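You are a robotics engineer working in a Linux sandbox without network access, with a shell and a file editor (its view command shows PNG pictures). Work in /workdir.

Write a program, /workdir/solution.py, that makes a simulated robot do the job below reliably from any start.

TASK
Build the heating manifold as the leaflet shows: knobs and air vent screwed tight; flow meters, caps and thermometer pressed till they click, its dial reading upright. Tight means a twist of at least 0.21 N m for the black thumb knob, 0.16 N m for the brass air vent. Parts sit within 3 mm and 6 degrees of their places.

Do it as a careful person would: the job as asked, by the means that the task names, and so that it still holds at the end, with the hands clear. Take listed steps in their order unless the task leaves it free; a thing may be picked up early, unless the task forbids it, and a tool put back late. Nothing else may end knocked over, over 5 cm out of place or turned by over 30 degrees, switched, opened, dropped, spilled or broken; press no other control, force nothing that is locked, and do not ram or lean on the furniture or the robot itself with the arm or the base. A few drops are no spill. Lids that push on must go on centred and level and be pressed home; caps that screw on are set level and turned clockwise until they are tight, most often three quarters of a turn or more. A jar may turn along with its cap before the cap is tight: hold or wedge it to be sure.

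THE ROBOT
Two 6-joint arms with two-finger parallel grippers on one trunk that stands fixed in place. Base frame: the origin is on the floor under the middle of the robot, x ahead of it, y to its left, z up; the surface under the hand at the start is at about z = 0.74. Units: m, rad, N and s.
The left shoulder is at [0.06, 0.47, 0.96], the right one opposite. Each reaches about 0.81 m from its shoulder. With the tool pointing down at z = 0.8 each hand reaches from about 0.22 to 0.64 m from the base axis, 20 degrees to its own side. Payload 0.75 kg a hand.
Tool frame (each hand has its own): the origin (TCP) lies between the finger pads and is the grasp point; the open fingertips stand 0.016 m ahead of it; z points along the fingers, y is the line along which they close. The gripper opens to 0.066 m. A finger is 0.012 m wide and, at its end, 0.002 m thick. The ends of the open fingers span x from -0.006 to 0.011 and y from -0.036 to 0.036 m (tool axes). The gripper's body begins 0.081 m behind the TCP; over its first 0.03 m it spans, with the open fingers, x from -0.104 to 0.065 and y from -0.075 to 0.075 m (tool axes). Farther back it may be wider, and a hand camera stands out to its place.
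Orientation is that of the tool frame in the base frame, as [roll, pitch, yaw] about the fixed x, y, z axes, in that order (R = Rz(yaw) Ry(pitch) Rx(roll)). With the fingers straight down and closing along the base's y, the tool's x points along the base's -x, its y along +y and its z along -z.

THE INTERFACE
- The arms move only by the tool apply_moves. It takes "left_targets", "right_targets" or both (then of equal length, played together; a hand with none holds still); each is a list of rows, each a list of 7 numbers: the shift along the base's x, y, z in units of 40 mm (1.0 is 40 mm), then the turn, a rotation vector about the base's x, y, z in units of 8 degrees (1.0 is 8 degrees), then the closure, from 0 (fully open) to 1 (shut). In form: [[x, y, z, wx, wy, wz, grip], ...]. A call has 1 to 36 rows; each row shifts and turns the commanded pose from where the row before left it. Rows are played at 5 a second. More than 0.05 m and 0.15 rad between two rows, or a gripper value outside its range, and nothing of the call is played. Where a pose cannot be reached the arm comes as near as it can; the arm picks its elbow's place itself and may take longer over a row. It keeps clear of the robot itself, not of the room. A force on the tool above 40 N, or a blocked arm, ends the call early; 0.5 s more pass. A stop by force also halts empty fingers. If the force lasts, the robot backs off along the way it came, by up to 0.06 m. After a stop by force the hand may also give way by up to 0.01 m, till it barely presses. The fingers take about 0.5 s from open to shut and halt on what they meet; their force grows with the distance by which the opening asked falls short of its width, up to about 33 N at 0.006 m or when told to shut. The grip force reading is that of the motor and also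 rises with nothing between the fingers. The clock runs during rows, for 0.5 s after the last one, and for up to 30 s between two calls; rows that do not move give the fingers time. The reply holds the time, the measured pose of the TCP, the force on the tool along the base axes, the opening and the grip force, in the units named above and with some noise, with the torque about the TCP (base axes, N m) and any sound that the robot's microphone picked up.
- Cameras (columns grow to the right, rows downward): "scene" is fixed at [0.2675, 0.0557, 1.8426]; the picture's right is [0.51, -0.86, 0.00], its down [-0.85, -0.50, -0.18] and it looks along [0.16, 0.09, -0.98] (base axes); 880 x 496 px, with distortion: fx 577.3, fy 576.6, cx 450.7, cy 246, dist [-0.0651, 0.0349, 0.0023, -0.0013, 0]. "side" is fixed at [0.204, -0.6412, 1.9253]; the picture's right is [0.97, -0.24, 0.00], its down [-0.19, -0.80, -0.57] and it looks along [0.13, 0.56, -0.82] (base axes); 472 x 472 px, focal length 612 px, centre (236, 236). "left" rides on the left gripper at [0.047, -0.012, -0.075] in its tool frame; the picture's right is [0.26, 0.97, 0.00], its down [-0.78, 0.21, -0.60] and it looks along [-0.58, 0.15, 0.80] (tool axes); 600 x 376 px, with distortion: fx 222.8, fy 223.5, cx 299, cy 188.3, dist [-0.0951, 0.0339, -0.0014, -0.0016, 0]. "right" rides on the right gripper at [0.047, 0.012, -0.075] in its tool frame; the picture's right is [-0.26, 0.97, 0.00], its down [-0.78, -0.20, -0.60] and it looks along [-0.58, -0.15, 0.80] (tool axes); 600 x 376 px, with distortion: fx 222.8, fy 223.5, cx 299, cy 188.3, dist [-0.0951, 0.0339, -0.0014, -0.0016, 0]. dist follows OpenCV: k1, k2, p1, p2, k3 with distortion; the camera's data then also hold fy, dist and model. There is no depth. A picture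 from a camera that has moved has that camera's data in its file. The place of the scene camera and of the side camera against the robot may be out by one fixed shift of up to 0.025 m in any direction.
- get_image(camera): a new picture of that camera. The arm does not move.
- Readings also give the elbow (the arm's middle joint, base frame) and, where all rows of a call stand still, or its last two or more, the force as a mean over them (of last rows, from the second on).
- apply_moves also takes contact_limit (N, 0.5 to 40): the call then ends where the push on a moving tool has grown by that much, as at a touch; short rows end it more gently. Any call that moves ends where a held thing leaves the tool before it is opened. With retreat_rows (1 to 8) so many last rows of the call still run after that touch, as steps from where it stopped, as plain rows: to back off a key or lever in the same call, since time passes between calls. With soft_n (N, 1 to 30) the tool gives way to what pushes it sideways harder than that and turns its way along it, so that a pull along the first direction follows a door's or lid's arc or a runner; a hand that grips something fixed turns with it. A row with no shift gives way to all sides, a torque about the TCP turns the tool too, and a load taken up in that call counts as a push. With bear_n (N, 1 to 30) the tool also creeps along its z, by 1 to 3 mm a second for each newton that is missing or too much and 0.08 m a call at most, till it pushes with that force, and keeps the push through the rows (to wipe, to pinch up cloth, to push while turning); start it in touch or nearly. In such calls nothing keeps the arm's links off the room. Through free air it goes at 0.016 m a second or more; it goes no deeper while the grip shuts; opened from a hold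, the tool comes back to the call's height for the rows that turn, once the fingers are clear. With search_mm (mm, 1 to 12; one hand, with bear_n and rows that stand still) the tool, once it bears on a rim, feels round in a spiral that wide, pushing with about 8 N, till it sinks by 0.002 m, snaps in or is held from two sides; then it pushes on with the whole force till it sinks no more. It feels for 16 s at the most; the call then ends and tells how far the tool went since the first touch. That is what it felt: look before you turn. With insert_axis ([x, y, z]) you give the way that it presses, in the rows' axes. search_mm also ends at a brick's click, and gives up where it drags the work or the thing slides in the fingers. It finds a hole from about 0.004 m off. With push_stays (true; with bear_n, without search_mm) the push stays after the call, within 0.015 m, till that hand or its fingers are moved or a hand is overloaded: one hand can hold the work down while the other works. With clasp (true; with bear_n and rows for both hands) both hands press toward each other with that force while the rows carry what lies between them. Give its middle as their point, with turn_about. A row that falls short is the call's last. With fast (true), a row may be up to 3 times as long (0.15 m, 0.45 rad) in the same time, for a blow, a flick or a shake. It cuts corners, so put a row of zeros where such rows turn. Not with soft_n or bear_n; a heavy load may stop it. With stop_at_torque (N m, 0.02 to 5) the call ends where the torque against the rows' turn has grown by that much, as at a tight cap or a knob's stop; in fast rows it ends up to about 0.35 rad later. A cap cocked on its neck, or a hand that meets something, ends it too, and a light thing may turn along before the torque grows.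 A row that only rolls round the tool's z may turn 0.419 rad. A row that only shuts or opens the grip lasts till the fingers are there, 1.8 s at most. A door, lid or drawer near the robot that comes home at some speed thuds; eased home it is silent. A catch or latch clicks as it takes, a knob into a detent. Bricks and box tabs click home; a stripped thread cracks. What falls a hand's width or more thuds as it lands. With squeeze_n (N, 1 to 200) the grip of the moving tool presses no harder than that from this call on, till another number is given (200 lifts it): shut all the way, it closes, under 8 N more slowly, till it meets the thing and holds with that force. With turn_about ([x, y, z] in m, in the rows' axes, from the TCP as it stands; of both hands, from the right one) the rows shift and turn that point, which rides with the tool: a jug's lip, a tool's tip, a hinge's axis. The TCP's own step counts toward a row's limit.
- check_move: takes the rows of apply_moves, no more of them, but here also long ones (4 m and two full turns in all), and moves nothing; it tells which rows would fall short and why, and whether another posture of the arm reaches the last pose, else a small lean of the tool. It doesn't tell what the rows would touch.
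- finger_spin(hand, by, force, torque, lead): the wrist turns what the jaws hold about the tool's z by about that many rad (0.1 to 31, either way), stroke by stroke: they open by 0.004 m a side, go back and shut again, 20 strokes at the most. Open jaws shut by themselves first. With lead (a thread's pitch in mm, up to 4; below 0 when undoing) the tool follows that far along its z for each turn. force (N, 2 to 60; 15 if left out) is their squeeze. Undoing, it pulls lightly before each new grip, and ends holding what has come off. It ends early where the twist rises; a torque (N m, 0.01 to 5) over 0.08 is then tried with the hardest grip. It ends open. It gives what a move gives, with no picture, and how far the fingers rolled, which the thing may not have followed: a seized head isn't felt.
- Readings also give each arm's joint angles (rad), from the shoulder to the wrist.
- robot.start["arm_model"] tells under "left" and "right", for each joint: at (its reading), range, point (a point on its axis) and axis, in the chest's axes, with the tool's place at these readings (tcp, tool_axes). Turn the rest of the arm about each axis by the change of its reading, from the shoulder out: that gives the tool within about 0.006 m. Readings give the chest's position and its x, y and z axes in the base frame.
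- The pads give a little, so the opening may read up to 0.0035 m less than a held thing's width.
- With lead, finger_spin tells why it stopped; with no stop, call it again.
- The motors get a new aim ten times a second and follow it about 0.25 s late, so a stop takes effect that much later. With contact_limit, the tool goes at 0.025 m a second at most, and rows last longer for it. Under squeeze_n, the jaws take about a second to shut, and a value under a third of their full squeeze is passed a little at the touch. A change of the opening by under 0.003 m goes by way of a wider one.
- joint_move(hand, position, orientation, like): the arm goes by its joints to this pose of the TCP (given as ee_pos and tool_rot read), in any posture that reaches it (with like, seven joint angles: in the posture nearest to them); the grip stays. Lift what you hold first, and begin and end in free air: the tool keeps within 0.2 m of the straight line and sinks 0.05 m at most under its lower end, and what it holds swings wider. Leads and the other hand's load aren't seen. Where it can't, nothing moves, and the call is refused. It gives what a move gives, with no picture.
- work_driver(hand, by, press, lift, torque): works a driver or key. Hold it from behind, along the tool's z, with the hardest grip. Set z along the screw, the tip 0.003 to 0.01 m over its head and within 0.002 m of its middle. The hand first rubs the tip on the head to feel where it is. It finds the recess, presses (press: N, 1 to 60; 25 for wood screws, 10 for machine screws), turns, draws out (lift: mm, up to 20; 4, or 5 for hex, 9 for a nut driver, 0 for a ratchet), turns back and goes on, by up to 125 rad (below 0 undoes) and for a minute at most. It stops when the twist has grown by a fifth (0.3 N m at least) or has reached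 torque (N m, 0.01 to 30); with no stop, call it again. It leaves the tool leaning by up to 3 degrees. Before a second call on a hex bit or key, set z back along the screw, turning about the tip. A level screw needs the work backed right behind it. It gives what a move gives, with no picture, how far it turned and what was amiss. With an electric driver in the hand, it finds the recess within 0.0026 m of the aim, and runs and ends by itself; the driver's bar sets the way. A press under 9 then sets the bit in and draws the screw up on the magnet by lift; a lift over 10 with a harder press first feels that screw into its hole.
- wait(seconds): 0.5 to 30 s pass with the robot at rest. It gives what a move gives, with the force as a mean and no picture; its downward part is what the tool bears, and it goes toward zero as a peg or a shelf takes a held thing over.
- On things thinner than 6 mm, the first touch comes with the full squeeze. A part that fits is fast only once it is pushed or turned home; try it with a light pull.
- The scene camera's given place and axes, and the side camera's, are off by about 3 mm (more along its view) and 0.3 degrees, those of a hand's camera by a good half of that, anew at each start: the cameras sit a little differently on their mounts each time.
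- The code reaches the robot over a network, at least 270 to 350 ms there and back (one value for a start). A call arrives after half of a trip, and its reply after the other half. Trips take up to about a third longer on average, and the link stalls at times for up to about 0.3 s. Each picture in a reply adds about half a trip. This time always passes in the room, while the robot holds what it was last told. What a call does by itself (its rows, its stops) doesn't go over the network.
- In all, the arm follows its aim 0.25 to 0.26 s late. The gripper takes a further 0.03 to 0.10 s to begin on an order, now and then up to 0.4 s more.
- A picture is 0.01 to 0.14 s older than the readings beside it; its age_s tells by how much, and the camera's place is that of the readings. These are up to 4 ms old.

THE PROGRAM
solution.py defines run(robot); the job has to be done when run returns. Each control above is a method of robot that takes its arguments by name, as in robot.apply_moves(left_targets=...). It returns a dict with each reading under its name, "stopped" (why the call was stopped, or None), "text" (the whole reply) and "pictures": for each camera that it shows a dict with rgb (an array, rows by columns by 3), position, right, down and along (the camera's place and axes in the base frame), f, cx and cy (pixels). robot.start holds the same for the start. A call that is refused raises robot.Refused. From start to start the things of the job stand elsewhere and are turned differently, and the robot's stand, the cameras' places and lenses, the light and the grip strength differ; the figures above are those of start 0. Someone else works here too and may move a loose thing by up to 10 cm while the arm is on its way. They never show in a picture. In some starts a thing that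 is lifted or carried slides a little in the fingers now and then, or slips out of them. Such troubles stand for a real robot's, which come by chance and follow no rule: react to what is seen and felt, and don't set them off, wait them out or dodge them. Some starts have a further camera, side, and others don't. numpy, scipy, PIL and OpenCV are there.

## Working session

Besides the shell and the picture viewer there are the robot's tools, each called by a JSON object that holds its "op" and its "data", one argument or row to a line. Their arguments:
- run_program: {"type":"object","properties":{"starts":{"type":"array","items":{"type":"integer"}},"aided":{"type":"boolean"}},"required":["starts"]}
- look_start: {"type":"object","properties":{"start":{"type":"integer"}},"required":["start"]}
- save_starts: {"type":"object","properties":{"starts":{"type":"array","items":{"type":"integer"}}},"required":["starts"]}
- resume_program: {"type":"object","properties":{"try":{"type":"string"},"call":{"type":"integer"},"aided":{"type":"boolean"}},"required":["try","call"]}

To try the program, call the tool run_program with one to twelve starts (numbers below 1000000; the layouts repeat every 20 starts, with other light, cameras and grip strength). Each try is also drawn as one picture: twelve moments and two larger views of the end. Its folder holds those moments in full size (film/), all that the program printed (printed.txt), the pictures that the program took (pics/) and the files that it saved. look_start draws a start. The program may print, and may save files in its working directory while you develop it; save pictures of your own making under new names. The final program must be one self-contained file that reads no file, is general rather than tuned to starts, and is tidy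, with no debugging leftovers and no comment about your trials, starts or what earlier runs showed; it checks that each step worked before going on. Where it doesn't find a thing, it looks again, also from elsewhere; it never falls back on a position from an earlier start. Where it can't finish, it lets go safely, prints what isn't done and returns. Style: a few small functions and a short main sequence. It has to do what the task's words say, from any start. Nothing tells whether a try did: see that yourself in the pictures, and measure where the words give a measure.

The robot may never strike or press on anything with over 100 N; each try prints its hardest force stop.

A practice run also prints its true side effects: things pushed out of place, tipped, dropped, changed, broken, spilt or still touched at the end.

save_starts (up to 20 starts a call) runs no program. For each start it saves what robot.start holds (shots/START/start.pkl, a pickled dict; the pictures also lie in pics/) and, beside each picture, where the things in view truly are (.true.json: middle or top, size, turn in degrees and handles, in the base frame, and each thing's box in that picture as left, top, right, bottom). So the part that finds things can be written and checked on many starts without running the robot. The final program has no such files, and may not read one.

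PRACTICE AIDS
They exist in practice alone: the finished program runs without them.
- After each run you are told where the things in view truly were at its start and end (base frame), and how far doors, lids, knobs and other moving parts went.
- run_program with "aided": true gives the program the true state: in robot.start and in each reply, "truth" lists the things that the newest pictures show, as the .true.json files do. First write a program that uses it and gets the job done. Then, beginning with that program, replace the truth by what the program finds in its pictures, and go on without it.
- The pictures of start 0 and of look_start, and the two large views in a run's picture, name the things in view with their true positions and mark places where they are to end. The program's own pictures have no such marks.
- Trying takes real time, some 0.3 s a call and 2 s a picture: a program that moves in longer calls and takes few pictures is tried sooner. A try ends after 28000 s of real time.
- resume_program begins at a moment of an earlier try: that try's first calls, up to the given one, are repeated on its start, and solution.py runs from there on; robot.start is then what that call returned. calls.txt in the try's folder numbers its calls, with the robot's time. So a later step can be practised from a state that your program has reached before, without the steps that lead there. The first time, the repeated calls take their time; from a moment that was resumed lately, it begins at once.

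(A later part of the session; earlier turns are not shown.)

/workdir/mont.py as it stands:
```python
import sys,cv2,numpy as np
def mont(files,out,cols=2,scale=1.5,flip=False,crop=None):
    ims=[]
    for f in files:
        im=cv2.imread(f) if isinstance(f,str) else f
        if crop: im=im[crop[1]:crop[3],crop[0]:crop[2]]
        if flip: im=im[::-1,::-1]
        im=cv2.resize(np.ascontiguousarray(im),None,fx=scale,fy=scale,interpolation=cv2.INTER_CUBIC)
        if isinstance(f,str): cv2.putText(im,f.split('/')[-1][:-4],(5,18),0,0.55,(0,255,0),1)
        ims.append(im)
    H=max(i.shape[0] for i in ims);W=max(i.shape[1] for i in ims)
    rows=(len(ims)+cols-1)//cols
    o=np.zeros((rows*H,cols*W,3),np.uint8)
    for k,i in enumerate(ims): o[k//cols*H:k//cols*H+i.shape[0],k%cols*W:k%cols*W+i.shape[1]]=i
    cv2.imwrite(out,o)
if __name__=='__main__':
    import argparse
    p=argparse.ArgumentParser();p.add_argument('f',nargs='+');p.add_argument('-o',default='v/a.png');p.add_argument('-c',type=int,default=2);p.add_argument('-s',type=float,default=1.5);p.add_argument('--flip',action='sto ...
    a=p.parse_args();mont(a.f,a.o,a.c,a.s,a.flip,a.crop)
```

```bash
cd /workdir && cat src/g_skills.py src/h_main.py
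```

```text
# ---------------------------------------------------------------- the bench and the way over it

# Where each hand looks from to see the whole bench: x, y (mm), heading, tilt. The first two show the plate.
TOURS = {
    "right": [(380, -50, 50, 15), (440, -90, 85, 15), (570, -150, 0, 20), (450, -350, 90, 20), (410, -250, 120, -10),
              (250, -250, 90, -10), (210, -100, 0, -10)],
    "left": [(380, 220, -40, 15), (470, 230, -90, 20), (530, 100, -30, 20), (530, 350, 30, -10), (490, 400, 60, -10),
             (530, 400, 30, 5), (290, 350, -30, -10), (250, 350, 0, 5), (210, 250, 0, 5)],
}
TOUR_HEIGHT, PLATFORM_EDGE, PLATFORM_HEIGHT = 910, 0.18, 0.094
OPEN_AIR = Ground(np.full(GRID.shape[:2], 0.125, np.float32))


def within_reach(arm, tool):
    while arm.joints_for(tool)[2] < 0.5:
        tool = nudged(tool, np.r_[0.005 * unit(arm.shoulder - apply(tool, (0, 0, -WRIST_TO_TOOL))), 0, 0, 0])
    return tool


def travel(arm, goal, ground, load=()):
    """Rises, swings over at the lowest height that clears everything, and comes down on the goal."""
    start, routes = arm.tool, []
    points = np.vstack([hand_points(20, round(arm.opening)), hand_points(20, round(arm.gap)), *load])
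    for rise in np.arange(0.025, 0.2, 0.02):
        up, over = (within_reach(arm, raised(tool, max(goal[2, 3] + rise - tool[2, 3], 0))) for tool in (start, goal))
        middle = swing(arm.joints_for(up), arm.joints_for(over))
        sagged = pose((0, 0, -0.02)) @ arm.tool_at(middle)
        routes.append((min(ground.crowding(sagged, points).max(), 9), up, middle, over))
    _, up, middle, over = min(routes[::-1 if routes[-1][0] == 9 else 1], key=lambda route: route[0])
    arm.follow(np.r_[arm.joints_for(straight(start, up)), middle[:1], middle, middle[-1:], arm.joints_for(straight(over, goal))])
    if np.linalg.norm(arm.tool[:3, 3] - goal[:3, 3]) > 0.06:
        raise Trouble(f"the {arm.name} hand fell short")


def park(arm):
    """Takes the arm out of the other's way and out of the scene camera's sight."""
    goal = grasp((10, -arm.side * 230, 1000), arm.side * 101, 0)
    if np.linalg.norm(arm.tool[:3, 3] - goal[:3, 3]) > 0.08:
        travel(arm, goal, OPEN_AIR)


class Bench:
    """What stands where, in the frame of the scene camera."""

    def __init__(self, robot):
        self.robot, self.arms = robot, [Arm(robot, name) for name in TOURS]
        self.plate, self.fixed, self.loose, self.camera_lift = None, [], [], 0.0
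        self.visits, self.glimpses = [], []
        self.asides = itertools.cycle([(0, 0), (10, 40), (10, -40), (35, 0)])

    def thing(self, kind):
        return next((thing for thing in self.fixed if thing.kind == kind), None)

    def goal(self, step):
        base = self.thing(step.base)
        place = base.place if base else self.goal(next(other for other in STEPS if other.kind == step.base))
        return place @ pose(np.array(step.seat) * MM)

    def count_in(self, thing, step, offset=(0,) * 6):
        """Takes the part as mounted."""
        thing.place, thing.base = nudged(self.goal(step), offset), self.thing(step.base)
        self.loose.remove(thing)
        self.fixed.append(thing)

    def ground(self, without=(), covered_by=None):
        """The heights of all things but these; what a part will cover once it is in place does not count."""
        heights = np.max([self.scenery] + [thing.heights for thing in self.fixed + self.loose if thing not in without], axis=0)
        if covered_by:
            heights = np.where(covered_by.heights > 0, np.minimum(heights, covered_by.place[2, 3] - BENCH), heights)
        return Ground(np.float32(heights))

    def assembly(self, base):
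        """One model of the base and all that is mounted on it."""
        parts = [thing for thing in self.fixed if thing is base or thing.base is base]
        return Model([(colour, *(apply(inverse(base.place) @ thing.place, ring * MM) / MM for ring in rings))
                      for thing in parts for colour, *rings in thing.model.solids], 3)

    def in_view(self, view, base=None, *but):
        """The view, aware of the mounted things that may hide something."""
        view.occluders += [(thing.model, thing.place) for thing in self.fixed
                           if thing.base and thing.base is not base and thing not in (base, *but)]
        return view

    def overview(self):
        """A picture from above with both arms out of the way. The first one also places the plate."""
        for arm in self.arms:
            park(arm)
        picture = self.robot.get_image(camera="scene")["pictures"]["scene"]
        if not self.plate:
            view, model = View(picture, camera_of(picture)), MODELS["plate"]
            guesses = itertools.islice(proposals([view], "plate", RESTS["plate"][0], False), 6)
            fit = max((Fit(view, model, guess.place @ turn, spread(5, 12, 0.3, 2)) for guess in guesses for turn in turns((0, 180))),
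                      key=lambda fit: fit.score - 0.1 * (fit.place[0, 0] < 0), default=None)
            if not fit or fit.score < 0.35:
                raise Trouble("no base plate in sight")
            self.camera_lift = BENCH - fit.place[2, 3]
            self.plate = Thing("plate", pose((*fit.place[:2, 3], BENCH), (0, 0, yaw_of(fit.place))))
            self.fixed.append(self.plate)
            self.foreign, self.scenery = surroundings(View(picture, raised(view.camera, self.camera_lift)), self.plate)
        return View(picture, raised(camera_of(picture), self.camera_lift))

    def tour(self, arm, aside):
        """Pictures of the whole bench from one hand, so far aside of its usual spots; those that show the plate calibrate the arm."""
        shots, model, place = [], self.assembly(self.plate), self.plate.place
        arm.gap = FULL_OPENING
        for x, y, heading, tilt in TOURS[arm.name]:
            travel(arm, within_reach(arm, grasp((x + aside[0], y + aside[1], TOUR_HEIGHT), heading, tilt)), OPEN_AIR)
            picture = arm.look().picture
            arm.find_fingers(picture)
            shots.append((picture, arm.joints))
            fit = Fit(self.in_view(arm.view(*shots[-1]), self.plate), model, place, arm.vagueness(arm.joints, place[:3, 3]))
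            if fit.score > 0.4 and fit.share > 0.25:
                arm.learn(arm.joints, place, fit)
        park(arm)
        return [arm.view(*shot) for shot in shots]

    def survey(self, index):
        """Finds the parts of this step and of the later ones, each time from other spots."""
        aside = next(self.asides)
        views = [self.overview()] + [view for arm in self.arms for view in self.tour(arm, aside)] + self.glimpses
        platform = GRID[:, 0, 0] < PLATFORM_EDGE + np.mean([arm.errors[12] for arm in self.arms])
        self.scenery[platform], self.foreign[platform] = PLATFORM_HEIGHT, True
        wanted = [step.kind for step in STEPS[index:]] + ["rack"] * (not self.thing("rack"))
        found = find([self.in_view(view) for view in views], wanted, self.fixed, self.foreign, self.loose)
        self.fixed += [thing for thing in found if thing.kind == "rack"]
        self.loose, self.glimpses = [thing for thing in found if thing.kind != "rack"], []


# ---------------------------------------------------------------- looking closely

def sight(bench, arm, thing, place, across):
    """Where the hand's camera sees a loose part that should be near this place."""
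    view = bench.in_view(arm.look())
    doubt = Thing(thing.kind, place).doubt(across / 2) + spread(across, across / 2, 0.3, 0.3 * (thing.kind not in ROUND))
    shifts = (0, 0.042, -0.042) if thing.kind in BARS else (0,)
    fits = [Fit(view, thing.model, place @ pose((0, shift, 0)), doubt) for shift in shifts]
    if fits[0].score < max(0.26, *(fit.score - 0.02 for fit in fits)):
        bench.glimpses.append(view)
        raise Trouble(f"the {thing.kind} is not where it was")
    return fits[0].place


def check_hold(arm, shift=0.4, turn=0.25):
    """Learns from a picture how the part sits in the hand; returns the view.

    The part is taken to have moved by about so many millimetres and degrees, unless the picture clearly shows that it slid.
    """
    view, thing, tool = arm.look(), arm.move.thing, arm.tool
    carry = lever(tool[:3, :3] @ (arm.held[:3, 3] - PAD)) @ np.kron(np.eye(2), tool[:3, :3])
    turn, fits = 2.5 if arm.payload else turn, []
    for handicap, shifts, angles in ((0, (shift, shift / 2, shift), (turn,) * 3), (0.13, (3, 0.7, 3), (1.5, 7, 1.5)), (0.2, (6, 2, 6), (6, 12, 6))):
        doubt = np.diag(np.square(np.r_[np.multiply(shifts, MM), np.multiply(angles, DEG)]))
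        fit = Fit(view, thing.model, tool @ arm.held, carry @ doubt @ carry.T)
        fits.append((fit.score - handicap, fit))
    score, fit = max(fits, key=lambda pair: pair[0])
    if score < 0.18:
        raise Trouble(f"the {thing.kind} does not sit well in the hand")
    arm.held = inverse(tool) @ fit.place @ (dial_turn(view, fit.place) if thing.kind == "thermometer" and arm.move.direct else np.eye(4))
    view.occluders.append((thing.model, fit.place))
    return view


def site_in(view, bench, arm, step):
    """Where this view shows the place of the step's part, or None if it does not show it well."""
    base = bench.thing(step.base)
    doubt = arm.vagueness(arm.joints, base.place[:3, 3]) + spread(1.2, 1.8, 0.3, 0.2)
    fit = Fit(bench.in_view(view, base), bench.assembly(base), base.place, doubt)
    miss = difference(fit.place, base.place)
    if fit.score > 0.3 and miss @ np.linalg.solve(doubt, miss) < 25:
        return fit.place @ pose(np.array(step.seat) * MM)


def check_seat(bench, arm, thing, step):
    """Makes sure that the part sits in its place, if need be from farther off, and counts it as mounted."""
    goal, (across, lean, yaw) = bench.goal(step), (0.7, 2, 0) if thing.kind in ROUND else (2, 1, 1.5)
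    for _ in range(3):
        view = arm.look()
        view.occluders.append((thing.model, goal))
        seen = site_in(view, bench, arm, step)
        seen = goal if seen is None else seen
        view = bench.in_view(arm.view(view.picture, arm.joints))
        fit = Fit(view, thing.model, raised(seen, 2 * MM), spread(across, 4, lean, yaw))
        miss, empty = difference(fit.place, seen), thing.kind == "insert" and Fit(view, OPEN_PORT, seen, spread(0.5, 0.5, 0.1, 0)).score
        if fit.score > max(0.28, empty) and abs(miss[2]) < 3.5 * MM and np.hypot(*miss[:2]) < 4 * MM and np.linalg.norm(miss[3:]) < 7 * DEG:
            return bench.count_in(thing, step, miss * ON_THE_LEVEL * (thing.kind not in ROUND))
        arm.slide(within_reach(arm, raised(arm.tool, 0.02)), still=2)
    raise Trouble(f"the {thing.kind} does not sit in its place")


# ---------------------------------------------------------------- handling

def roomy_gap(ground, tool, width):
    """How wide the fingers may open at this pose."""
    wide = min(width + 24, FULL_OPENING)
    return wide if ground.crowding(tool[None], hand_points(width, wide))[0] < 1 else width + GAP


def approach(bench, arm, thing, grip, gap):
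    """Brings the open fingers round the part; returns the part's pose as this hand sees it."""
    for other in bench.arms:
        if other is not arm:
            park(other)
    arm.gap = gap
    travel(arm, raised(thing.place @ grip, 0.055), bench.ground())
    place = sight(bench, arm, thing, thing.place, 4)
    for height in (0.038, 0.012):
        arm.creep(raised(place @ grip, height), PAD)
    place = sight(bench, arm, thing, place, 1.5)
    arm.settle(place @ grip, PAD, across=0.9)
    return place


def shut(arm, kind, width):
    arm.set_fingers(0, squeeze_n=12 if kind == "bridge" else 200)
    if abs(arm.opening - width) > 4.5:
        raise Trouble(f"the fingers missed the {kind}")


def pick(bench, move):
    """Lifts the part."""
    arm, thing = move.arm, move.thing
    place = approach(bench, arm, thing, move.grip, roomy_gap(bench.ground([thing]), thing.place @ move.grip, move.width))
    shut(arm, thing.kind, move.width)
    arm.move, arm.held, arm.payload = move, inverse(arm.tool) @ place, BAR_WEIGHT * (thing.kind in BARS)
    arm.slide(within_reach(arm, raised(arm.tool, 0.05)), 0.012, still=2)
    if not arm.holds:
        raise Trouble(f"the {thing.kind} slipped")
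    check_hold(arm, 1.5, 0.5 if thing.upright else 3)


def let_go(arm, gap):
    """Opens the fingers and draws them up and away."""
    arm.set_fingers(gap, squeeze_n=200)
    arm.move, arm.payload = None, 0.0
    arm.slide(within_reach(arm, raised(arm.tool, 0.045)), 0.012)


def carry(bench, arm, place):
    """Takes the part over the place; a heavy one a little short of it, because the arm mends a miss best outwards."""
    thing, short = arm.move.thing, 1.7 * MM * arm.payload * unit(arm.shoulder - place[:3, 3]) * (1, 1, 0)
    travel(arm, pose(short) @ place @ inverse(arm.held), bench.ground([thing]), [apply(arm.held, thing.model.points[::5])])


def lower(arm, place, height):
    """Lowers the part to so many millimetres above the place; tells how high above it the part then is."""
    arm.creep(raised(place, height * MM) @ inverse(arm.held), arm.held[:3, 3], 0.005, still=2)
    return difference(arm.tool @ arm.held, place)[2] / MM


def touch_down(arm, place, heights):
    """Lowers the part through these heights above the place till something bears it."""
    for height in heights:
        lower(arm, place, height)
        if arm.push > TOUCH:
            return arm.ease()


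def lay_flat(arm, thing):
    """Lowers a bridge that stands slanted on its end onto its feet; it turns between the pads while the hand rights itself."""
    tool, foot = arm.tool, pose(min(apply(thing.place, thing.model.corners), key=lambda corner: corner[2]))
    fall = unit(np.cross(thing.place[:3, 2], (0, 0, 1))) * np.arccos(thing.place[2, 2])
    righting, pads = np.cross((0, 0, 1), tool[:3, 2]), apply(tool, PAD)

    def tipped(share):
        return foot @ pose(turn=share * fall) @ inverse(foot)
    tools = [pose(apply(tipped(0.9 * share), pads), 0.7 * share ** 2 * righting) @ pose(-pads) @ tool for share in eased(12)]
    arm.follow(arm.joints_for([raised(tool, -5 * MM) for tool in [tool, *tools]]), still=2)
    thing.place = tipped(1) @ thing.place


def set_down(bench, arm, place):
    """Puts the part on the bench."""
    thing, width = arm.move.thing, arm.move.width
    carry(bench, arm, raised(place, 0.035))
    with contextlib.suppress(Trouble):
        check_hold(arm)
    arm.settle(raised(place, 0.012) @ inverse(arm.held), arm.held[:3, 3], across=2)
    touch_down(arm, place, range(4, -16, -3))
    thing.place = nudged(place, difference(arm.tool @ arm.held, place) * ON_THE_LEVEL)
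    if thing.kind == "bridge" and abs(thing.place[2, 2]) < 0.5 and abs(arm.held[1, 1]) > 0.9:
        lay_flat(arm, thing)
    arm.set_fingers(width + 3)
    let_go(arm, roomy_gap(bench.ground([thing]), arm.tool, width))
    bench.visits.append(place)
    if thing.upright:
        thing.place = nudged(thing.place, difference(sight(bench, arm, thing, thing.place, 2.5), thing.place) * ON_THE_LEVEL)


def put_down_here(arm):
    """Lowers the part onto whatever lies below it."""
    thing = arm.move.thing
    thing.place = arm.tool @ arm.held
    touch_down(arm, thing.place, range(-6, -200, -6))
    thing.place = arm.tool @ arm.held


def offer(bench, arm, step, turn):
    """Brings the part just over its mate, by pictures that show both; returns its place as this hand sees it."""
    place = bench.goal(step) @ turn
    for height in (22, 13):
        lower(arm, place, step.mouth + height)
        seen = site_in(check_hold(arm), bench, arm, step)
        place = place if seen is None else seen @ turn
    return place


def press(arm):
    """Presses down harder and harder; tells whether it clicked. Each joint is led by what it gives, so the hand keeps its line."""
    start = arm.joints
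    last = rest = arm.chain(start)[0]
    with contextlib.suppress(Trouble):
        for force in (8, 14, 20, 26):
            if not arm.clicked:
                aim = arm.chain(start - arm.give(start) * force)[0]
                arm.play_rows([difference(aim, last) / 3] * 3 + [np.zeros(6)] * 2)
                last = aim
        arm.play_rows([difference(rest, last) / 3] * 3)
    return arm.clicked


def insert(bench, arm, step, turn):
    """Lowers the part onto its mate and presses it home if it clicks; failing that, looks again and tries a little to the side."""
    arm.clicked = False
    carry(bench, arm, raised(bench.goal(step) @ turn, (step.mouth + 40) * MM))
    for shift in [(0, 0), (0, 0), (0, 2), (0, -2), (2, 0), (-2, 0)]:
        place = nudged(offer(bench, arm, step, turn), np.r_[shift, 0, 0, 0, 0] * MM)
        arm.settle(raised(place, (step.mouth + 7) * MM) @ inverse(arm.held), arm.held[:3, 3], upward=3.5)
        lower(arm, place, step.mouth + 2)
        entered = lower(arm, place, step.mouth - 7) < step.mouth - 2.5 and lower(arm, place, step.rest) < step.within
        if (arm.clicked or entered and press(arm)) if step.kind in CLICKING else entered:
            return
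        arm.slide(within_reach(arm, raised(arm.tool, 0.05)), 0.012, still=2)
        check_hold(arm, 1, 0.7)
    raise Trouble(f"the {step.kind} does not go in")


def swivel(arm, angle, rise=0.0, **options):
    """Turns the hand about the upright through its pads; tells whether the torque stopped it."""
    pads, shares = pose(apply(arm.tool, PAD)), eased(int(abs(angle) / 8) + 1)
    tools = [pads @ pose((0, 0, rise * share), (0, 0, angle * share * DEG)) @ inverse(pads) @ arm.tool for share in shares]
    return arm.follow(arm.joints_for(tools), **options)


def screw(bench, thing):
    """Turns the part clockwise, stroke by stroke, till two strokes running meet the torque; returns the arm."""
    (point, width, *_), stops = HOLDS[thing.kind][0], 0
    arm, tilt, heading, stroke = best_stroke(bench, thing)
    thing.place, grip = pose(thing.place[:3, 3]), grasp(point, heading, tilt)
    place = approach(bench, arm, thing, grip, width + 14)
    for _ in range(3600 // stroke + 8):
        arm.settle(place @ grip, PAD, across=1.5, upward=3.5, tries=3)
        if abs(arm.miss(place @ grip, PAD)[2]) > 5 * MM:
            continue
        shut(arm, thing.kind, width)
        height = arm.tool[2, 3]
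        stopped = swivel(arm, -stroke, -3 * MM, still=2, stop_at_torque=TORQUES[thing.kind])
        turn = (30 - yaw_of(arm.tool @ inverse(grip)) / DEG) % 360 - 30
        stops = stops + 1 if stopped and (not stops or turn < 25) else 0
        if stops == 2:
            swivel(arm, -10, still=2)
            let_go(arm, width + 14)
            return arm
        if arm.tool[2, 3] > height + 3 * MM:
            arm.slide(raised(arm.tool, height - arm.tool[2, 3]), still=2)
        arm.set_fingers(width + 14)
        swivel(arm, turn, (place @ grip)[2, 3] + 3 * MM - arm.tool[2, 3])
        fit = Fit(bench.in_view(arm.look()), thing.model, place, spread(1.5, 1, 0.3, 0))
        if fit.score < 0.23:
            raise Trouble(f"the {thing.kind} is off its thread")
        place = pose(fit.place[:3, 3])
    raise Trouble(f"the {thing.kind} does not get tight")


# ---------------------------------------------------------------- the job

MOVES_PER_TRY, TRIES_PER_STEP = 8, 8


def mount(bench, arm, step, turn):
    """Puts the held part in its place; a click tells that it is home."""
    thing, width = arm.move.thing, arm.move.width
    insert(bench, arm, step, turn)
    arm.move, thing.place = None, raised(bench.goal(step), max(step.rest, 0) * MM) @ turn
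    if thing.kind in CLICKING:
        bench.count_in(thing, step)
    let_go(arm, roomy_gap(bench.ground([thing], thing), arm.tool, width))


def bring(bench, index):
    """Moves parts till the step's own is in its place; returns that part and the arm that brought it."""
    for _ in range(MOVES_PER_TRY):
        move = next_move(bench, index)
        pick(bench, move)
        place, turn = move.router.drop_off(move.arm, move.direct)
        if place is move.router.goal:
            mount(bench, move.arm, STEPS[index], turn)
            return move.thing, move.arm
        set_down(bench, move.arm, place @ turn)
        if not move.thing.upright:
            bench.survey(index)
    raise Trouble("the parts keep getting in the way")


def do_step(bench, index):
    step = STEPS[index]
    if step.kind in TORQUES:
        begun = [thing for thing in bench.loose if thing.kind == step.kind and thing.upright
                 and np.linalg.norm(difference(thing.place, bench.goal(step))[:3] * (2, 2, 1)) < 9 * MM]
        thing = begun[0] if begun else bring(bench, index)[0]
        arm = screw(bench, thing)
    else:
        thing, arm = bring(bench, index)
    if step.kind not in CLICKING:
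        check_seat(bench, arm, thing, step)


def free_hands(bench):
    """Stands on the bench what a hand still holds, and takes both hands clear."""
    for arm in bench.arms:
        for _ in range(2):
            with contextlib.suppress(Trouble, bench.robot.Refused):
                if arm.holds:
                    place, turn = arm.move.router.drop_off(arm, direct=False)
                    set_down(bench, arm, place @ turn)
        with contextlib.suppress(Trouble, bench.robot.Refused):
            if arm.holds:
                put_down_here(arm)
        for _ in range(2):
            with contextlib.suppress(Trouble, bench.robot.Refused):
                if not arm.gap:
                    let_go(arm, min(arm.opening + GAP, FULL_OPENING))
                park(arm)


def see_through(bench, index):
    """Does a step and tells whether it worked. After trouble it looks over the whole bench again and tries anew."""
    bench.visits = []
    for attempt in range(TRIES_PER_STEP):
        try:
            if attempt or not index:
                bench.survey(index)
            do_step(bench, index)
        except (Trouble, bench.robot.Refused) as trouble:
            print(f"Step {index + 1}, {STEPS[index].kind}: {trouble}")
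            for arm in bench.arms:
                arm.mishaps.append(arm.tool)
            free_hands(bench)
        if sum(bool(thing.base) for thing in bench.fixed) > index:
            return True
    return False


def run(robot):
    bench = Bench(robot)
    for index in range(len(STEPS)):
        if not see_through(bench, index):
            print("Not done:", ", ".join(step.kind for step in STEPS[index:]))
            return
    free_hands(bench)
    print("The manifold is built.")
```

```bash
cd /workdir && ./ll 030 233 615 675 170; ls runs/030_start233 runs/030_start233/film; cat runs/030_start233/printed.txt | tail -20
```

```text
617 settle R (513.6 -59.9 826.3|5.9 35.4 y-100) -> True [0.4 0.7 -3.4|-0.2 -0.2 0]
618 shut R knob 29 -> w28.4 F[-2 -2 4]
619 !! apply_moves stopped in row 4 (right hand): the torque grew by the amount asked | 
619 swivel R -90 003 -> True (511.9 -60.5 829.5|13.2 32.9 y-112.7)w28.4 F[-4 0 -4]
620 swivel R -10 -> False (511.9 -59.6 828.9|18.2 29.5 y-120.5)w28.4 F[ 9 5 -4]
622 let_go R 43 -> 
622 -> R
622 check_seat R knob(516.1 -58.8 806 y0) knob@(0, -122, 62)
623 fit#261 assembly 0.51/0.63 [-1.5 1.5 -0.8|0.1 0 0]
623 fit#262 knob 0.55/1.00 [0.4 -0.1 -1.4|0.2 -0.1 0]
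623 -> cpu4
623 do_step 6
623 next_move 6 -> Move(3 vent(361.7 371.6 739.9|0 -0.1 y0) L tilt44 w29 own)
623 pick Move(3 vent(361.7 371.6 739.9|0 -0.1 y0) L tilt44 w29 own)
623 approach L vent(361.7 371.6 739.9|0 -0.1 y0) (11 -1.9 50.6|-43.2 6.9 y170) 53
624 travel R (9.3 -226.6 1008 y-79) -> [-4.1 -1.9 -14.7|-0.9 0 -0.1]
625 travel L (372.8 369.6 845.5|-43.2 7 y170) -> [4.3 0.5 4.7|-0.3 -0.5 0.3]
626 fit#263 vent 0.63/1.00 [-0.9 -0.2 -1|-0.1 0 0]
629 fit#264 vent 0.53/1.00 [0.4 -0.7 0.9|-0.1 -0.1 0]
630 settle L (372.2 368.9 790.4|-43.1 6.8 y169.8) -> True [0.4 -0.6 -0.1|-0.7 1 0.1]
630 -> (361.2 370.7 739.8|-0.1 0.2 y0)
631 shut L vent 29 -> w30.5 F[-3 1 4]
633 fit#265 vent 0.46/0.98 [-0.7 1.3 -1.6|-0.1 -0.2 0]
633 fit#266 vent 0.47/0.98 [2.6 -0.3 -1.3|-1.9 -3.8 -0.5]
633 fit#267 vent 0.47/0.98 [2.7 -0.3 -1.4|-2 -3.9 -0.2]
633 drop_off L True -> (553.1 -20.9 799 y0.4),(0 0 0 y160)
633 mount L vent@(0, -84, 32) (0 0 0 y160)
633 insert L vent@(0, -84, 32) (0 0 0 y160)
635 travel L (543.7 -14.8 900|36.4 -20.5 y-28.8) -> [-2 -3.9 16.3|-2.8 -2.6 -0.2]
635 offer L vent@(0, -84, 32) (0 0 0 y160)
636 lower L (553.1 -20.9 796 y160.4) 34 -> 36.38 [1 -1.3 36.4|-0.2 -0.1 0]w30.5 F[ 13 -14 -5]
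637 fit#268 vent 0.39/0.97 [-0.2 0.1 -0.4|0.1 0 0]
637 fit#269 vent 0.54/0.97 [-4.8 4.3 0.7|4.3 4.6 -0.3]
637 fit#270 vent 0.55/0.98 [-4.8 4.4 0.7|4.4 4.7 -4.3]
637 fit#271 assembly 0.00/0.00 [0 0 0|0 0 0]
638 lower L (553.1 -20.9 796 y160.4) 25 -> 25.23 [0.4 0.7 25.2|0.3 -0.3 0.2]w30.5 F[ 12 -14 -7]
639 fit#272 vent 0.48/0.98 [0 -0.2 -0.1|0.1 -0.1 0]
639 fit#273 vent 0.53/0.97 [0.9 -0.9 -1|-0.2 -0.8 -0.2]
639 fit#274 vent 0.53/0.97 [1 -1 -0.9|-0.3 -0.8 -0.7]
639 fit#275 assembly 0.59/0.09 [1.3 -2.6 0.9|-0.2 -0.1 -0.2]
639 -> (554.1 -23.4 797.2|-0.1 0.2 y160.2)
646 settle L (545.2 -17.3 866.8|40.4 -23.9 y-26.7) -> True [-0.2 -0.1 1.4|-0.4 0.2 0]
647 lower L (554.1 -23.4 797.2|-0.1 0.2 y160.2) 14 -> 15.24 [-0.1 0.1 15.2|0.2 -0.1 0]w30.4 F[-1 0 2]
648 lower L (554.1 -23.4 797.2|-0.1 0.2 y160.2) 5 -> 8.711 [0.8 -0.7 8.7|0 -0.3 0]w30.4 F[-2 2 4]
649 lower L (554.1 -23.4 797.2|-0.1 0.2 y160.2) 3 -> 8.681 [2 -1.9 8.7|-0.5 -0.8 0]w30 F[ 1 -2 6]
651 fit#276 vent 0.53/0.97 [0.4 -0.4 -0.6|0.1 -0.2 -0.1]
651 fit#277 vent 0.54/0.97 [1.1 -0.7 -1|-0.1 -0.8 -0.2]
651 fit#278 vent 0.54/0.97 [1.1 -0.7 -0.9|-0.1 -0.8 -0.8]
651 offer L vent@(0, -84, 32) (0 0 0 y160)
652 lower L (553.1 -20.9 796 y160.4) 34 -> 36.52 [0.6 1 36.5|0.9 0.3 0.2]w29.9 F[ 1 -1 3]
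653 fit#279 vent 0.54/0.97 [0.1 0 -0.1|0 0 0]
653 fit#280 vent 0.54/0.97 [0.3 -0.3 -0.2|-0.2 -0.2 -0.1]
653 fit#281 vent 0.53/0.92 [0.1 3.5 1.8|2.4 -0.4 -0.2]
653 fit#282 assembly 0.63/0.10 [1.2 -2.5 0.4|-0.2 -0.1 -0.3]
654 lower L (554 -23.3 796.7|-0.1 0.2 y160.1) 25 -> 26.06 [-0.4 2 26.1|0.8 0.2 0.3]w29.9 F[1 0 2]
655 fit#283 vent 0.53/0.97 [0.1 0 -0.1|0 0 0]
655 fit#284 vent 0.53/0.97 [0.5 -0.3 -0.3|-0.2 -0.4 -0.2]
655 fit#285 vent 0.52/0.90 [0.5 4 2|2.7 -1 0.7]
655 fit#286 assembly 0.61/0.09 [1.4 -2.8 1|-0.2 -0.1 -0.2]
655 -> (554.1 -23.6 797.3|-0.1 0.2 y160.1)
660 settle L (545 -17 867.8|40.2 -23.9 y-26.4) -> True [-0.4 -0.4 1.9|-0.2 0.4 0]
661 lower L (554.1 -23.6 797.3|-0.1 0.2 y160.1) 14 -> 13.77 [-0.2 0.6 13.8|0.4 -0.2 0.1]w29.9 F[-4 5 2]
662 lower L (554.1 -23.6 797.3|-0.1 0.2 y160.1) 5 -> 7.394 [0.7 -1.2 7.4|-0.2 -0.5 -0.1]w29.9 F[ 1 -1 2]
663 lower L (554.1 -23.6 797.3|-0.1 0.2 y160.1) 3 -> 7.341 [1.2 -1.6 7.3|-0.4 -0.7 -0.2]w29.9 F[ 2 -2 4]
665 let_go L 53 -> 
665 screw vent(553.1 -20.9 799 y160.4)
665 stroke R,45,80,80
665 approach R vent(553.1 -20.9 799 y0) (-0.6 -3.1 56.1|7.1 44.1 y-100) 43
666 travel L (9.3 226.6 1008 y79) -> [-2.1 3 -20.4|-2.4 1.3 -0.4]
667 travel R (552.6 -24 910.1|7.1 44.1 y-100) -> [2.8 1 17.1|0.6 -1.3 -0.2]
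668 fit#287 vent 0.26/0.81 [-19.2 11.2 -10.2|3.7 2.1 0]
668 TROUBLE in approach : the vent is not where it was
668 free_hands 
669 travel R (9.3 -226.6 1008 y-79) -> [-2.6 -1 -19.4|-1.4 0.9 -0.7]
669 survey 6
671 travel R (390.8 -9 918.6|9.6 11.4 y-130) -> [3.6 -0.5 12.9|0.9 -0.7 -0.2]
672 fit#288 assembly 0.55/0.92 [0.3 0.5 1.8|0.2 -0.2 -0.2]
673 travel R (450.1 -48.7 918.6|1.3 14.9 y-95) -> [0.1 -0.3 0.7|-0.4 -1.4 -0.1]
674 fit#289 assembly 0.55/0.96 [-0.9 -0.4 -0.6|0 0.3 -0.2]
675 travel R (576.8 -113 917.5|20 0 y180) -> [1.5 -1.6 3.8|2.1 -0.2 -0.1]
runs/030_start233:
calls.txt
film
film.png
log.pkl
log.txt
pics
printed.txt
solution.py

runs/030_start233/film:
00_0s.png
01_52s.png
02_103s.png
03_211s.png
04_333s.png
05_511s.png
06_802s.png
07_991s.png
08_1229s.png
09_1518s.png
10_1772s.png
11_2023s.png
Step 7, vent: the vent is not where it was
Step 7, vent: no vent in sight
Step 7, vent: no vent in sight
Step 7, vent: no vent in sight
Step 7, vent: no vent in sight
Not done: vent, flow meter, flow meter, flow meter, flow meter, insert, insert, insert, insert, cap, cap, cap, cap, thermometer
calls 809 clock 2023 real 2561 cpu 198 rss 325
```

```bash
cd /workdir && cat src/d_arm.py
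```

```text
# ---------------------------------------------------------------- arms

UPPER_ARM, FOREARM, WRIST_TO_TOOL, ELBOW_CRANK = 0.30586, 0.3, 0.19974, 0.196
JOINT_RANGES = np.array([(-3, -1.8, 0.3, -3, 0.1, -3.02), (3, 1.2, 3, 3, 2.12, 3.02)])
FULL_OPENING, SHOULDER_STRENGTH, BAR_WEIGHT = 66, 14.2, 6.0
GIVE = np.array([4, 4.5, 4, 4, 4, 4]) * 1e-3
FRICTION, TOUCH = 3, 6.5


def about(axis, angles):
    """Rotation matrices about the x (0), y (1) or z (2) axis."""
    matrix = np.zeros(np.shape(angles) + (3, 3))
    i, j = (axis + 1) % 3, (axis + 2) % 3
    matrix[..., axis, axis] = 1
    matrix[..., i, i] = matrix[..., j, j] = np.cos(angles)
    matrix[..., j, i], matrix[..., i, j] = np.sin(angles), -np.sin(angles)
    return matrix


def camera_of(picture):
    axes = np.column_stack([picture["right"], picture["down"], picture["along"]])
    return pose(picture["position"], Rotation.from_matrix(axes).as_rotvec())


class Linkage:
    """An arm's kinematics, with the errors of its joint readings as far as they have been learned."""

    def __init__(self, start, name):
        geometry = start["arm_model"][name]
        self.side = np.sign(geometry["axis"][0][2])
        self.shoulder = np.add(start["chest position"], geometry["point"][1])
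        self.errors, self.payload = np.zeros(15), 0.0
        self.doubt = np.diag(np.square([1 * DEG] * 3 + [2 * DEG] * 3 + [0.25 * DEG] * 6 + [0.015, 0.015, 0.001]))

    def chain(self, joints):
        """Tool poses, joint axes and points on these axes."""
        waist, shoulder, elbow, twist, pitch, roll = np.moveaxis(joints, -1, 0)
        base = about(2, self.side * waist)
        forearm = base @ about(1, shoulder + elbow)
        wrist = forearm @ about(2, self.side * twist)
        tool = np.zeros(waist.shape + (4, 4))
        tool[..., :3, :3] = wrist @ about(1, pitch) @ about(2, self.side * roll)
        middle = self.shoulder + UPPER_ARM * (base @ about(1, shoulder + ELBOW_CRANK))[..., 2]
        end = middle + FOREARM * forearm[..., 2]
        tool[..., :3, 3], tool[..., 3, 3] = end + WRIST_TO_TOOL * tool[..., :3, 2], 1
        axes = [self.side * base[..., 2], base[..., 1], base[..., 1], self.side * forearm[..., 2], wrist[..., 1],
                self.side * tool[..., :3, 2]]
        return tool, np.stack(axes, -2), np.stack(np.broadcast_arrays(self.shoulder, self.shoulder, middle, end, end, end), -2)

    def unchain(self, tools):
        """Joint angles for tool poses; the elbow is straight where the pose is too far."""
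        x, y, z = np.moveaxis(tools[..., :3, 3] - WRIST_TO_TOOL * tools[..., :3, 2] - self.shoulder, -1, 0)
        cosine = (x * x + y * y + z * z - UPPER_ARM ** 2 - FOREARM ** 2) / (2 * UPPER_ARM * FOREARM)
        heading, bend = np.arctan2(y, x), np.arccos(np.clip(cosine, -1, 1))
        upper = np.arctan2(np.hypot(x, y), z) - np.arctan2(FOREARM * np.sin(bend), UPPER_ARM + FOREARM * np.cos(bend))
        hand = about(1, -upper - bend) @ about(2, -heading) @ tools[..., :3, :3]
        return np.stack([self.side * heading, upper - ELBOW_CRANK, bend + ELBOW_CRANK,
                         self.side * np.arctan2(hand[..., 1, 2], hand[..., 0, 2]), np.arccos(np.clip(hand[..., 2, 2], -1, 1)),
                         self.side * np.arctan2(hand[..., 2, 1], -hand[..., 2, 0])], -1)

    def loads(self, joints, payload=None):
        """Rough torques of the weight of the arm and its payload on the joints."""
        tool, axes, points = self.chain(joints)
        hand = (tool[..., :3, 3] - 0.11 * tool[..., :3, 2] - 0.012 * tool[..., :3, 0])[..., None, :]
        moment = 9 * (hand - points) + 8 * (points[..., 3:4, :] - points)
        moment += (payload or self.payload) * (tool[..., None, :3, 3] - points)
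        moment[..., :2, :] += 8 * (points[..., 2:3, :] - self.shoulder)
        return np.cross(axes, moment)[..., 2] * -1

    def give(self, joints):
        """How far each joint yields to a newton that pushes the tool up."""
        tool, axes, points = self.chain(joints)
        return GIVE * np.cross(axes, tool[:3, 3] - points)[:, 2]

    def with_shoulder(self, joints, shoulder):
        """Joint angles that put the tool on the same point with the shoulder at this angle; the hand tilts instead."""
        goal, joints = self.chain(joints)[0][:3, 3], np.r_[joints[0], shoulder, joints[2:]]
        for _ in range(3):
            tool, axes, points = self.chain(joints)
            joints[::2] += np.linalg.solve(np.cross(axes, tool[:3, 3] - points)[::2].T, goal - tool[:3, 3])
        return joints

    def influence(self, joints):
        """How the joints' true angles depend on the first twelve errors: offsets, sag and play."""
        loads = self.loads(joints)[..., None, :]
        every = np.broadcast_to(np.eye(6), loads.shape[:-2] + (6, 6))
        return np.concatenate([every, (every * loads)[..., 1:5], (every * np.tanh(loads / 0.05))[..., 3:5]], -1)

    def tool_at(self, joints):
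        tools = self.chain(joints + self.influence(joints) @ self.errors[:12])[0]
        tools[..., :3, 3] += self.errors[12:]
        return tools

    def joints_for(self, tools):
        tools = np.array(tools)
        tools[..., :3, 3] -= self.errors[12:]
        joints = self.unchain(tools)
        return joints - self.influence(joints - self.errors[:6]) @ self.errors[:12]

    def sensitivity(self, joints, point):
        """The step of a point that rides with the tool, per unit of each error."""
        _, axes, points = self.chain(joints)
        return np.c_[np.r_[np.cross(axes, point - self.errors[12:] - points).T, axes.T] @ self.influence(joints), np.eye(6, 3)]

    def play(self, joints, point):
        """Covariance of such a point's step from what no calibration removes."""
        slopes = self.sensitivity(joints, point)[:, :6] * [0.08, 0.1, 0.1, 0.15, 0.2, 0.15] * DEG
        return slopes @ slopes.T + spread(0.2, 0.2, 0.05, 0.05)

    def vagueness(self, joints, point):
        """Covariance of the step by which a fixed thing at this point may seem to be off."""
        slopes = self.sensitivity(joints, point)
        return slopes @ self.doubt @ slopes.T + self.play(joints, point)

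    def learn(self, joints, truth, fit):
        """Kalman update from a fit of something whose pose is known."""
        slopes = -self.sensitivity(joints, truth[:3, 3])
        weight = fit.information @ np.linalg.inv(np.eye(6) + self.play(joints, truth[:3, 3]) @ fit.information)
        self.doubt = np.linalg.inv(np.linalg.inv(self.doubt) + slopes.T @ weight @ slopes)
        self.errors = self.errors + self.doubt @ slopes.T @ weight @ difference(fit.place, truth)


def eased(count):
    """Shares of the way after each of so many rows, starting and ending gently."""
    share = np.arange(1, count + 1) / count
    return 0.35 * share + 0.65 * share * share * (3 - 2 * share)


def straight(start, goal, pace=0.025):
    """Tool poses, one a row, on the straight way to the goal."""
    step = difference(goal, start)
    count = int(max(np.linalg.norm(step[:3]) / pace, np.linalg.norm(step[3:]) / (3.5 * pace))) + 1
    return np.array([nudged(start, step * share) for share in eased(count)])


def swing(start, goal):
    """Joint angles, one set a row, on the straight way through joint space."""
    count = int(np.max(np.abs(goal - start) / [0.055, 0.055, 0.07, 0.11, 0.11, 0.11])) + 1
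    return start + np.outer(eased(count), goal - start)


class Arm(Linkage):
    """Moves one arm and looks through its camera."""

    def __init__(self, robot, name):
        super().__init__(robot.start, name)
        self.robot, self.name = robot, name
        self.slack, self.gap, self.clicked = 0.0, FULL_OPENING, False
        self.move, self.held, self.mishaps = None, None, []
        self.note(robot.start)
        picture = robot.start["pictures"][name]
        self.lens = self.mount = inverse(self.chain(self.joints)[0]) @ camera_of(picture)
        self.lens_doubt = spread(1.7, 1.7, 0.15, 0.15)
        self.find_fingers(picture)

    def note(self, reply):
        self.clicked |= "snap" in reply.get("text", "")
        turn = Rotation.from_euler("xyz", reply[self.name + "_tool_rot"]).as_rotvec()
        self.joints = self.unchain(pose(reply[self.name + "_ee_pos"], turn))
        self.opening, self.push = reply[self.name + "_gripper_width"] / MM, reply[self.name + "_ft_force"][2]
        return reply

    @property
    def tool(self):
        return self.tool_at(self.joints)

    @property
    def holds(self):
        return bool(self.move) and abs(self.opening - self.move.width) < 4.5

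    def find_fingers(self, picture):
        """Learns how the camera sits on the gripper from a picture of the open fingers."""
        fit = Fit(View(picture, self.lens), finger_model(FULL_OPENING), np.eye(4), self.lens_doubt)
        if fit.score > 0.25:
            self.lens = inverse(fit.place) @ self.lens
            self.lens_doubt = np.linalg.inv(np.linalg.inv(self.lens_doubt) + 0.1 * fit.information)

    def look(self):
        picture = self.robot.get_image(camera=self.name)["pictures"][self.name]
        self.joints = self.unchain(camera_of(picture) @ inverse(self.mount))
        return self.view(picture, self.joints)

    def view(self, picture, joints):
        """A picture, seen from where the camera is now believed to have been."""
        tool = self.tool_at(joints)
        return View(picture, tool @ self.lens, [(finger_model(round(self.opening), True), tool)])

    def play_rows(self, steps, **options):
        """Plays the steps; tells whether a limit on the torque ended them. Any other stop is trouble."""
        closure = float(np.clip(1 - self.gap / FULL_OPENING, 0, 1))
        rows = [[*map(float, step[:3] / 0.04), *map(float, step[3:] / (8 * DEG)), closure] for step in steps]
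        for first in range(0, len(rows), 36):
            stop = self.note(self.robot.apply_moves(**{self.name + "_targets": rows[first:first + 36]}, **options))["stopped"]
            if stop:
                self.slack = 0.0
                if "torque grew" in stop:
                    return True
                raise Trouble(stop)
        return False

    def follow(self, path, still=1, **options):
        """Runs through joint angles, one set a row, leading the shoulder by what its friction holds back.

        Far out, the shoulder is too weak to rise with a bar in the hand; there the other joints stand in for it.
        """
        aims = [self.joints]
        for aim in path:
            highest = aims[-1][1] - 0.07 * (abs(self.loads(aims[-1])[1]) < SHOULDER_STRENGTH)
            aims.append(np.clip(self.with_shoulder(aim, highest) if self.payload and aim[1] < highest else aim, *JOINT_RANGES))
        aims = np.array(aims)
        for aim, turn, load in zip(aims, np.diff(aims[:, 1], prepend=aims[0, 1]), np.abs(self.loads(aims)[:, 1])):
            band = 0.001 + 0.0015 * load
            self.slack = np.clip(self.slack + 3 * turn, -band, band)
            aim[1] += self.slack
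        tools = self.chain(aims)[0]
        steps = []
        for start, end in zip(tools, tools[1:]):
            step = difference(end, start)
            count = int(max(np.linalg.norm(step[:3]) / 0.049, np.linalg.norm(step[3:]) / 0.148)) + 1
            steps += [step / count] * count
        return self.play_rows(steps + [np.zeros(6)] * still, **options)

    def slide(self, goal, pace=0.025, **options):
        """Moves the tool straight to the goal."""
        return self.follow(self.joints_for(straight(self.tool, goal, pace)), **options)

    def miss(self, goal, point):
        """The step that a point, given in the tool's frame, still lacks."""
        return lever(goal[:3, :3] @ point) @ difference(goal, self.tool)

    def creep(self, goal, point, pace=0.01, **options):
        """Brings the point to its place, never upwards. The wrist, which has least friction, makes up small misses."""
        tool, miss = self.tool, self.miss(goal, point)
        reach = tool[:3, :3] @ (point + (0, 0, WRIST_TO_TOOL))
        sweep = lever(reach)[:3, 3:]
        turn = np.r_[np.linalg.solve(sweep[:2, :2], miss[:2] - sweep[:2, 2] * miss[5]), miss[5]]
        if np.linalg.norm(turn - miss[3:]) > 1.3 * DEG:
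            return self.slide(raised(goal, -max(miss[2], 0)), pace, **options)
        step = lever(tool[:3, 2] * WRIST_TO_TOOL) @ np.r_[0, 0, min(miss[2] - sweep[2] @ turn, 0), turn]
        return self.slide(nudged(tool, step), pace, **options)

    def ease(self, rise=0.0):
        """Takes back the push on what the tool rests on."""
        self.follow([self.joints_for(raised(self.tool, rise)) + self.give(self.joints) * max(self.push - FRICTION, 0)], still=2)

    def settle(self, goal, point, across=0.6, upward=2.5, tries=6):
        """Creeps to the goal until the point lies within so many millimetres of its place.

        From too low it comes down anew; where it touches something it stays just above that.
        """
        for attempt in range(tries + 1):
            if self.push > TOUCH:
                goal = raised(goal, MM - min(self.miss(goal, point)[2], 0))
                self.ease(MM)
            miss = self.miss(goal, point)
            if np.hypot(*miss[:2]) < across * MM and abs(miss[2]) < upward * MM and np.linalg.norm(miss[3:]) < 1.6 * DEG:
                return True
            if attempt < tries and miss[2] > upward * MM:
                self.slide(raised(goal, 0.035), still=2)
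                self.slide(raised(goal, 0.012), 0.015)
                self.creep(raised(goal, min(0.7 * miss[2], 0.007)), point)
            elif attempt < tries:
                self.creep(goal, point)
        return False

    def set_fingers(self, gap, **options):
        self.gap = gap
        self.play_rows([np.zeros(6)], **options)
```

```bash
cd /workdir && cat lg.py | head -40; cat lz.py | head -40; python3 lg.py 030_233 265 269 284 286 287
```

```text
# python3 lg.py RUN fit-numbers...  -> v/a.png
import os;os.environ['OPENBLAS_NUM_THREADS']='1'
exec(open('/workdir/replay.py').read())
from mont import mont
import sys
class Log:
    def __init__(s,folder):
        s.folder=glob.glob('/workdir/runs/'+folder.replace('_','*start'))[0] if not folder.startswith('runs') else folder;s.__dict__.update(pickle.load(open(s.folder+'/log.pkl','rb')))
        s.files=dict(zip([c[0] for c in s.calls if c[1]=='get_image'],pic_files(s.folder)))
    def pic(s,no): return read_pic(s.files[no[0]] if no[0] else f'{s.folder}/pics/000_{no[1]}.png')
    def model(s,k): return MODELS[k] if isinstance(k,str) else Model(s.assemblies[k],3)
    def view(s,e):
        occ=[]
        for k,p in e['occ']:
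            if isinstance(k,str): occ.append((MODELS[k],p))
            else: occ.append((finger_model(k[1],True),p))
        return View(s.pic(e['no']),e['camera'],occ)
    def render(s,i,crop=True,guess=False):
        e=s.events[i];v=s.view(e);m=s.model(e['kind']);o=Outline(v,m,e['place'],900);px=np.clip(v.project(apply(e['place'],m.corners)),0,v.size)
        c=(px.min(0)+px.max(0))/2;h=max(50,.6*np.ptp(px[:,0]),.96*np.ptp(px[:,1]))
        if not crop or h>220: c,h=v.size/2,v.size[0]/2
        W,H=600,376;sc=W/2/h;M=np.array([[sc,0,W/2-sc*c[0]],[0,sc,H/2-sc*c[1]]]);im=cv2.warpAffine((255*(v.picture['rgb']/255.)**.75).astype(np.uint8),M,(W,H),flags=cv2.INTER_CUBIC)
        for oo,col in [(o,(0,255,0))]+[(Outline(v,m,e['guess'],500),(255,0,255))]*guess:
            for p in (oo.pixels*sc+M[:,2]).round().astype(int):
                if 0<=min(p) and p[0]<W and p[1]<H: im[p[1],p[0]:p[0]+2]=col
        cv2.putText(im,'#%d n%d %s %.2f'%(i,e['n'],e['kind'],e['score']),(3,14),0,.5,(0,255,255),1);return im[...,::-1].copy()
    def truth(s,n,name):
        for c in s.calls:
            if c[0]==n: return [(t['centre'],t.get('yaw'),t.get('tilt')) for t in c[3].get('truth',[]) if name in t['name']]
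if __name__=='__main__':
    ims=[]
    for a in sys.argv[1:]:
        if '_' in a: L=Log(a)
        elif a[0]=='n': ims.append(cv2.resize((255*(L.pic((int(a[1:]),))['rgb']/255.)**.75).astype(np.uint8)[...,::-1],(600,376)))
        else: ims.append(L.render(int(a.strip('fg')),'f' not in a,'g' in a))
    mont(ims,'/workdir/v/a.png',2 if len(ims)<5 else 3,1 if len(ims)<5 else .7)
# python3 lz.py 026_160 x,y,z(mm) half-width(mm) call... : crops of those calls' pictures round a point -> v/a.png
import sys;A=sys.argv[1:];sys.argv=sys.argv[:1]
exec(open('/workdir/lg.py').read().split("if __name__")[0])
L=Log(A[0]);P=np.array(A[1].split(','),float)*MM;R=float(A[2])*MM;ims=[]
cams={no[0]:cam for s in L.surveys for no,cam,_ in s['views']};cams.update({e['no'][0]:e['camera'] for e in L.events if e['no']})
ns=[]
for a in A[3:]:
    if '-' in a: lo,hi=map(int,a.split('-'));ns+=[n for n in L.files if lo<=n<=hi]
    else: ns.append(int(a))
for n in ns:
    pic=L.pic((n,));v=View(pic,cams.get(n,camera_of(pic)));c=v.project(P);loc=apply(inverse(v.camera),P)
    if loc[2]<.02 or (c<0).any() or (c>v.size).any(): continue
    h=v.focal[0]*R/loc[2];W,H=400,300;sc=W/2/h;M=np.array([[sc,0,W/2-sc*c[0]],[0,sc,H/2-sc*c[1]]])
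    im=cv2.warpAffine((255*(pic['rgb']/255.)**.75).astype(np.uint8),M,(W,H),flags=cv2.INTER_CUBIC);cv2.putText(im,'n%d'%n,(3,14),0,.5,(0,255,255),1);ims.append((sc,im[...,::-1].copy()))
if len(ims)>6 and any('-' in a for a in A[3:]): t=sorted(s for s,_ in ims)[5];ims=[i for i in ims if i[0]<=t]
mont([i for _,i in ims],'/workdir/v/a.png',3,1)
```

View /workdir/v/a.png

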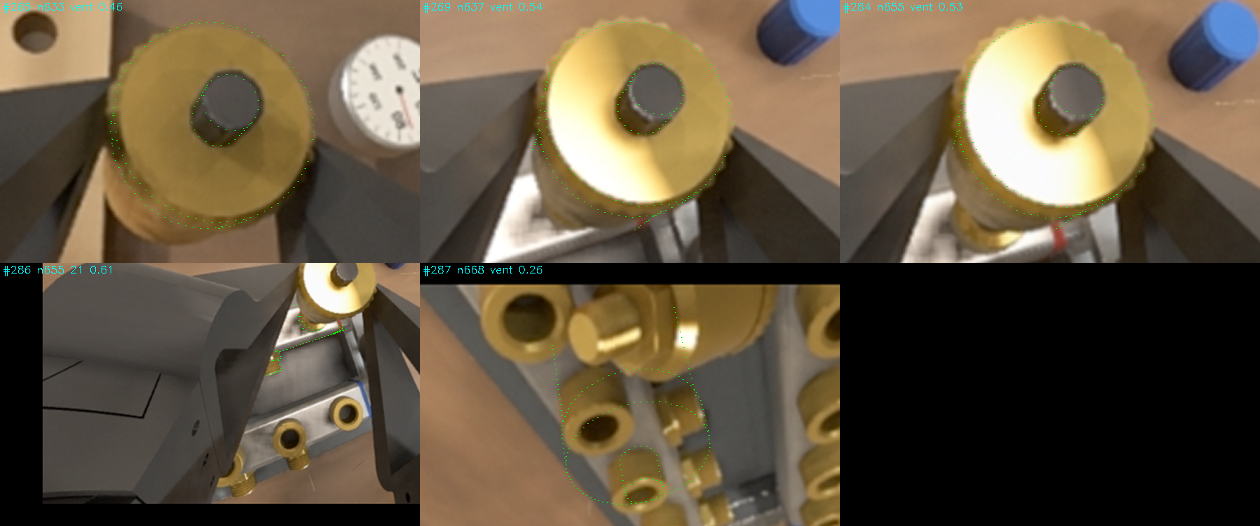

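```bash
cd /workdir && cat ll; for r in runs/02[5-9]_* runs/030_*; do f=$r/log.txt; [ -f $f ] || continue; awk -v R=$(basename $r) '/ insert [LR] vent@/{on=1;s=""} on&&/ lower [LR] /{n=split($0,a," -> "); k=split(a[1],b," "); if(b[k]==5||b[k]==3){split(a[2],c," "); s=s" "b[k]":"c[1]}} on&&/ let_go /{print R, $3, s; on=0}' $f; done
```

```text
#!/bin/sh
# ll RUN START from-call to-call [width]
awk -v a=$3 -v b=$4 '$1+0>=a && $1+0<=b' /workdir/runs/$1_start$2/log.txt | sed -E 's/^ *([0-9]+) +[0-9]+ +/\1 /; s/ +/ /g; s/-0\.0/0/g; s/\.0([] |)])/\1/g; s/\(0 0 0\|0 0 y0\)//; s/\|0 0 y/ y/g; s/; the commanded pose is now the measured one//; s/\(the readings are from after the stop\)//' | cut -c1-${5:-140}
026_start160 let_go  5:5.507 3:5.042
026_start161 let_go  5:6.547 3:6.443
026_start165 let_go  5:5.68 3:5.601
026_start167 let_go  5:5.455 3:5.348
026_start168 let_go  5:19.46 5:17.33 5:7.92 3:7.762
026_start169 let_go  5:6.739 3:5.564
026_start170 let_go  5:5.43 3:5.301
029_start202 let_go  5:7.258 3:5.603
029_start203 let_go  5:12.15 5:12.95 5:8.438 3:6.461
029_start204 let_go  5:7.421 3:6.627
029_start212 let_go  5:5.521 3:5.471
029_start215 let_go  5:6.378 3:6.373
029_start216 let_go  5:6.35 3:6.182
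030_start1042 let_go  5:9.338 3:9.074 5:10.58 5:10.05 5:10.3 5:10.26 5:9.89
030_start1042 let_go  5:4.164 3:4.019
030_start1049 let_go  5:6.356 3:5.047
030_start217 let_go  5:12.12 5:8.468 3:5.415
030_start220 let_go  5:6.019 3:3.714
030_start221 let_go  5:9.13 3:4.678
030_start225 let_go  5:11.47 5:9.361 3:3.779
030_start227 let_go  5:5.098 3:4.604
030_start228 let_go  5:4.997 3:3.278
030_start233 let_go  5:8.711 3:8.681 5:7.394 3:7.341
```

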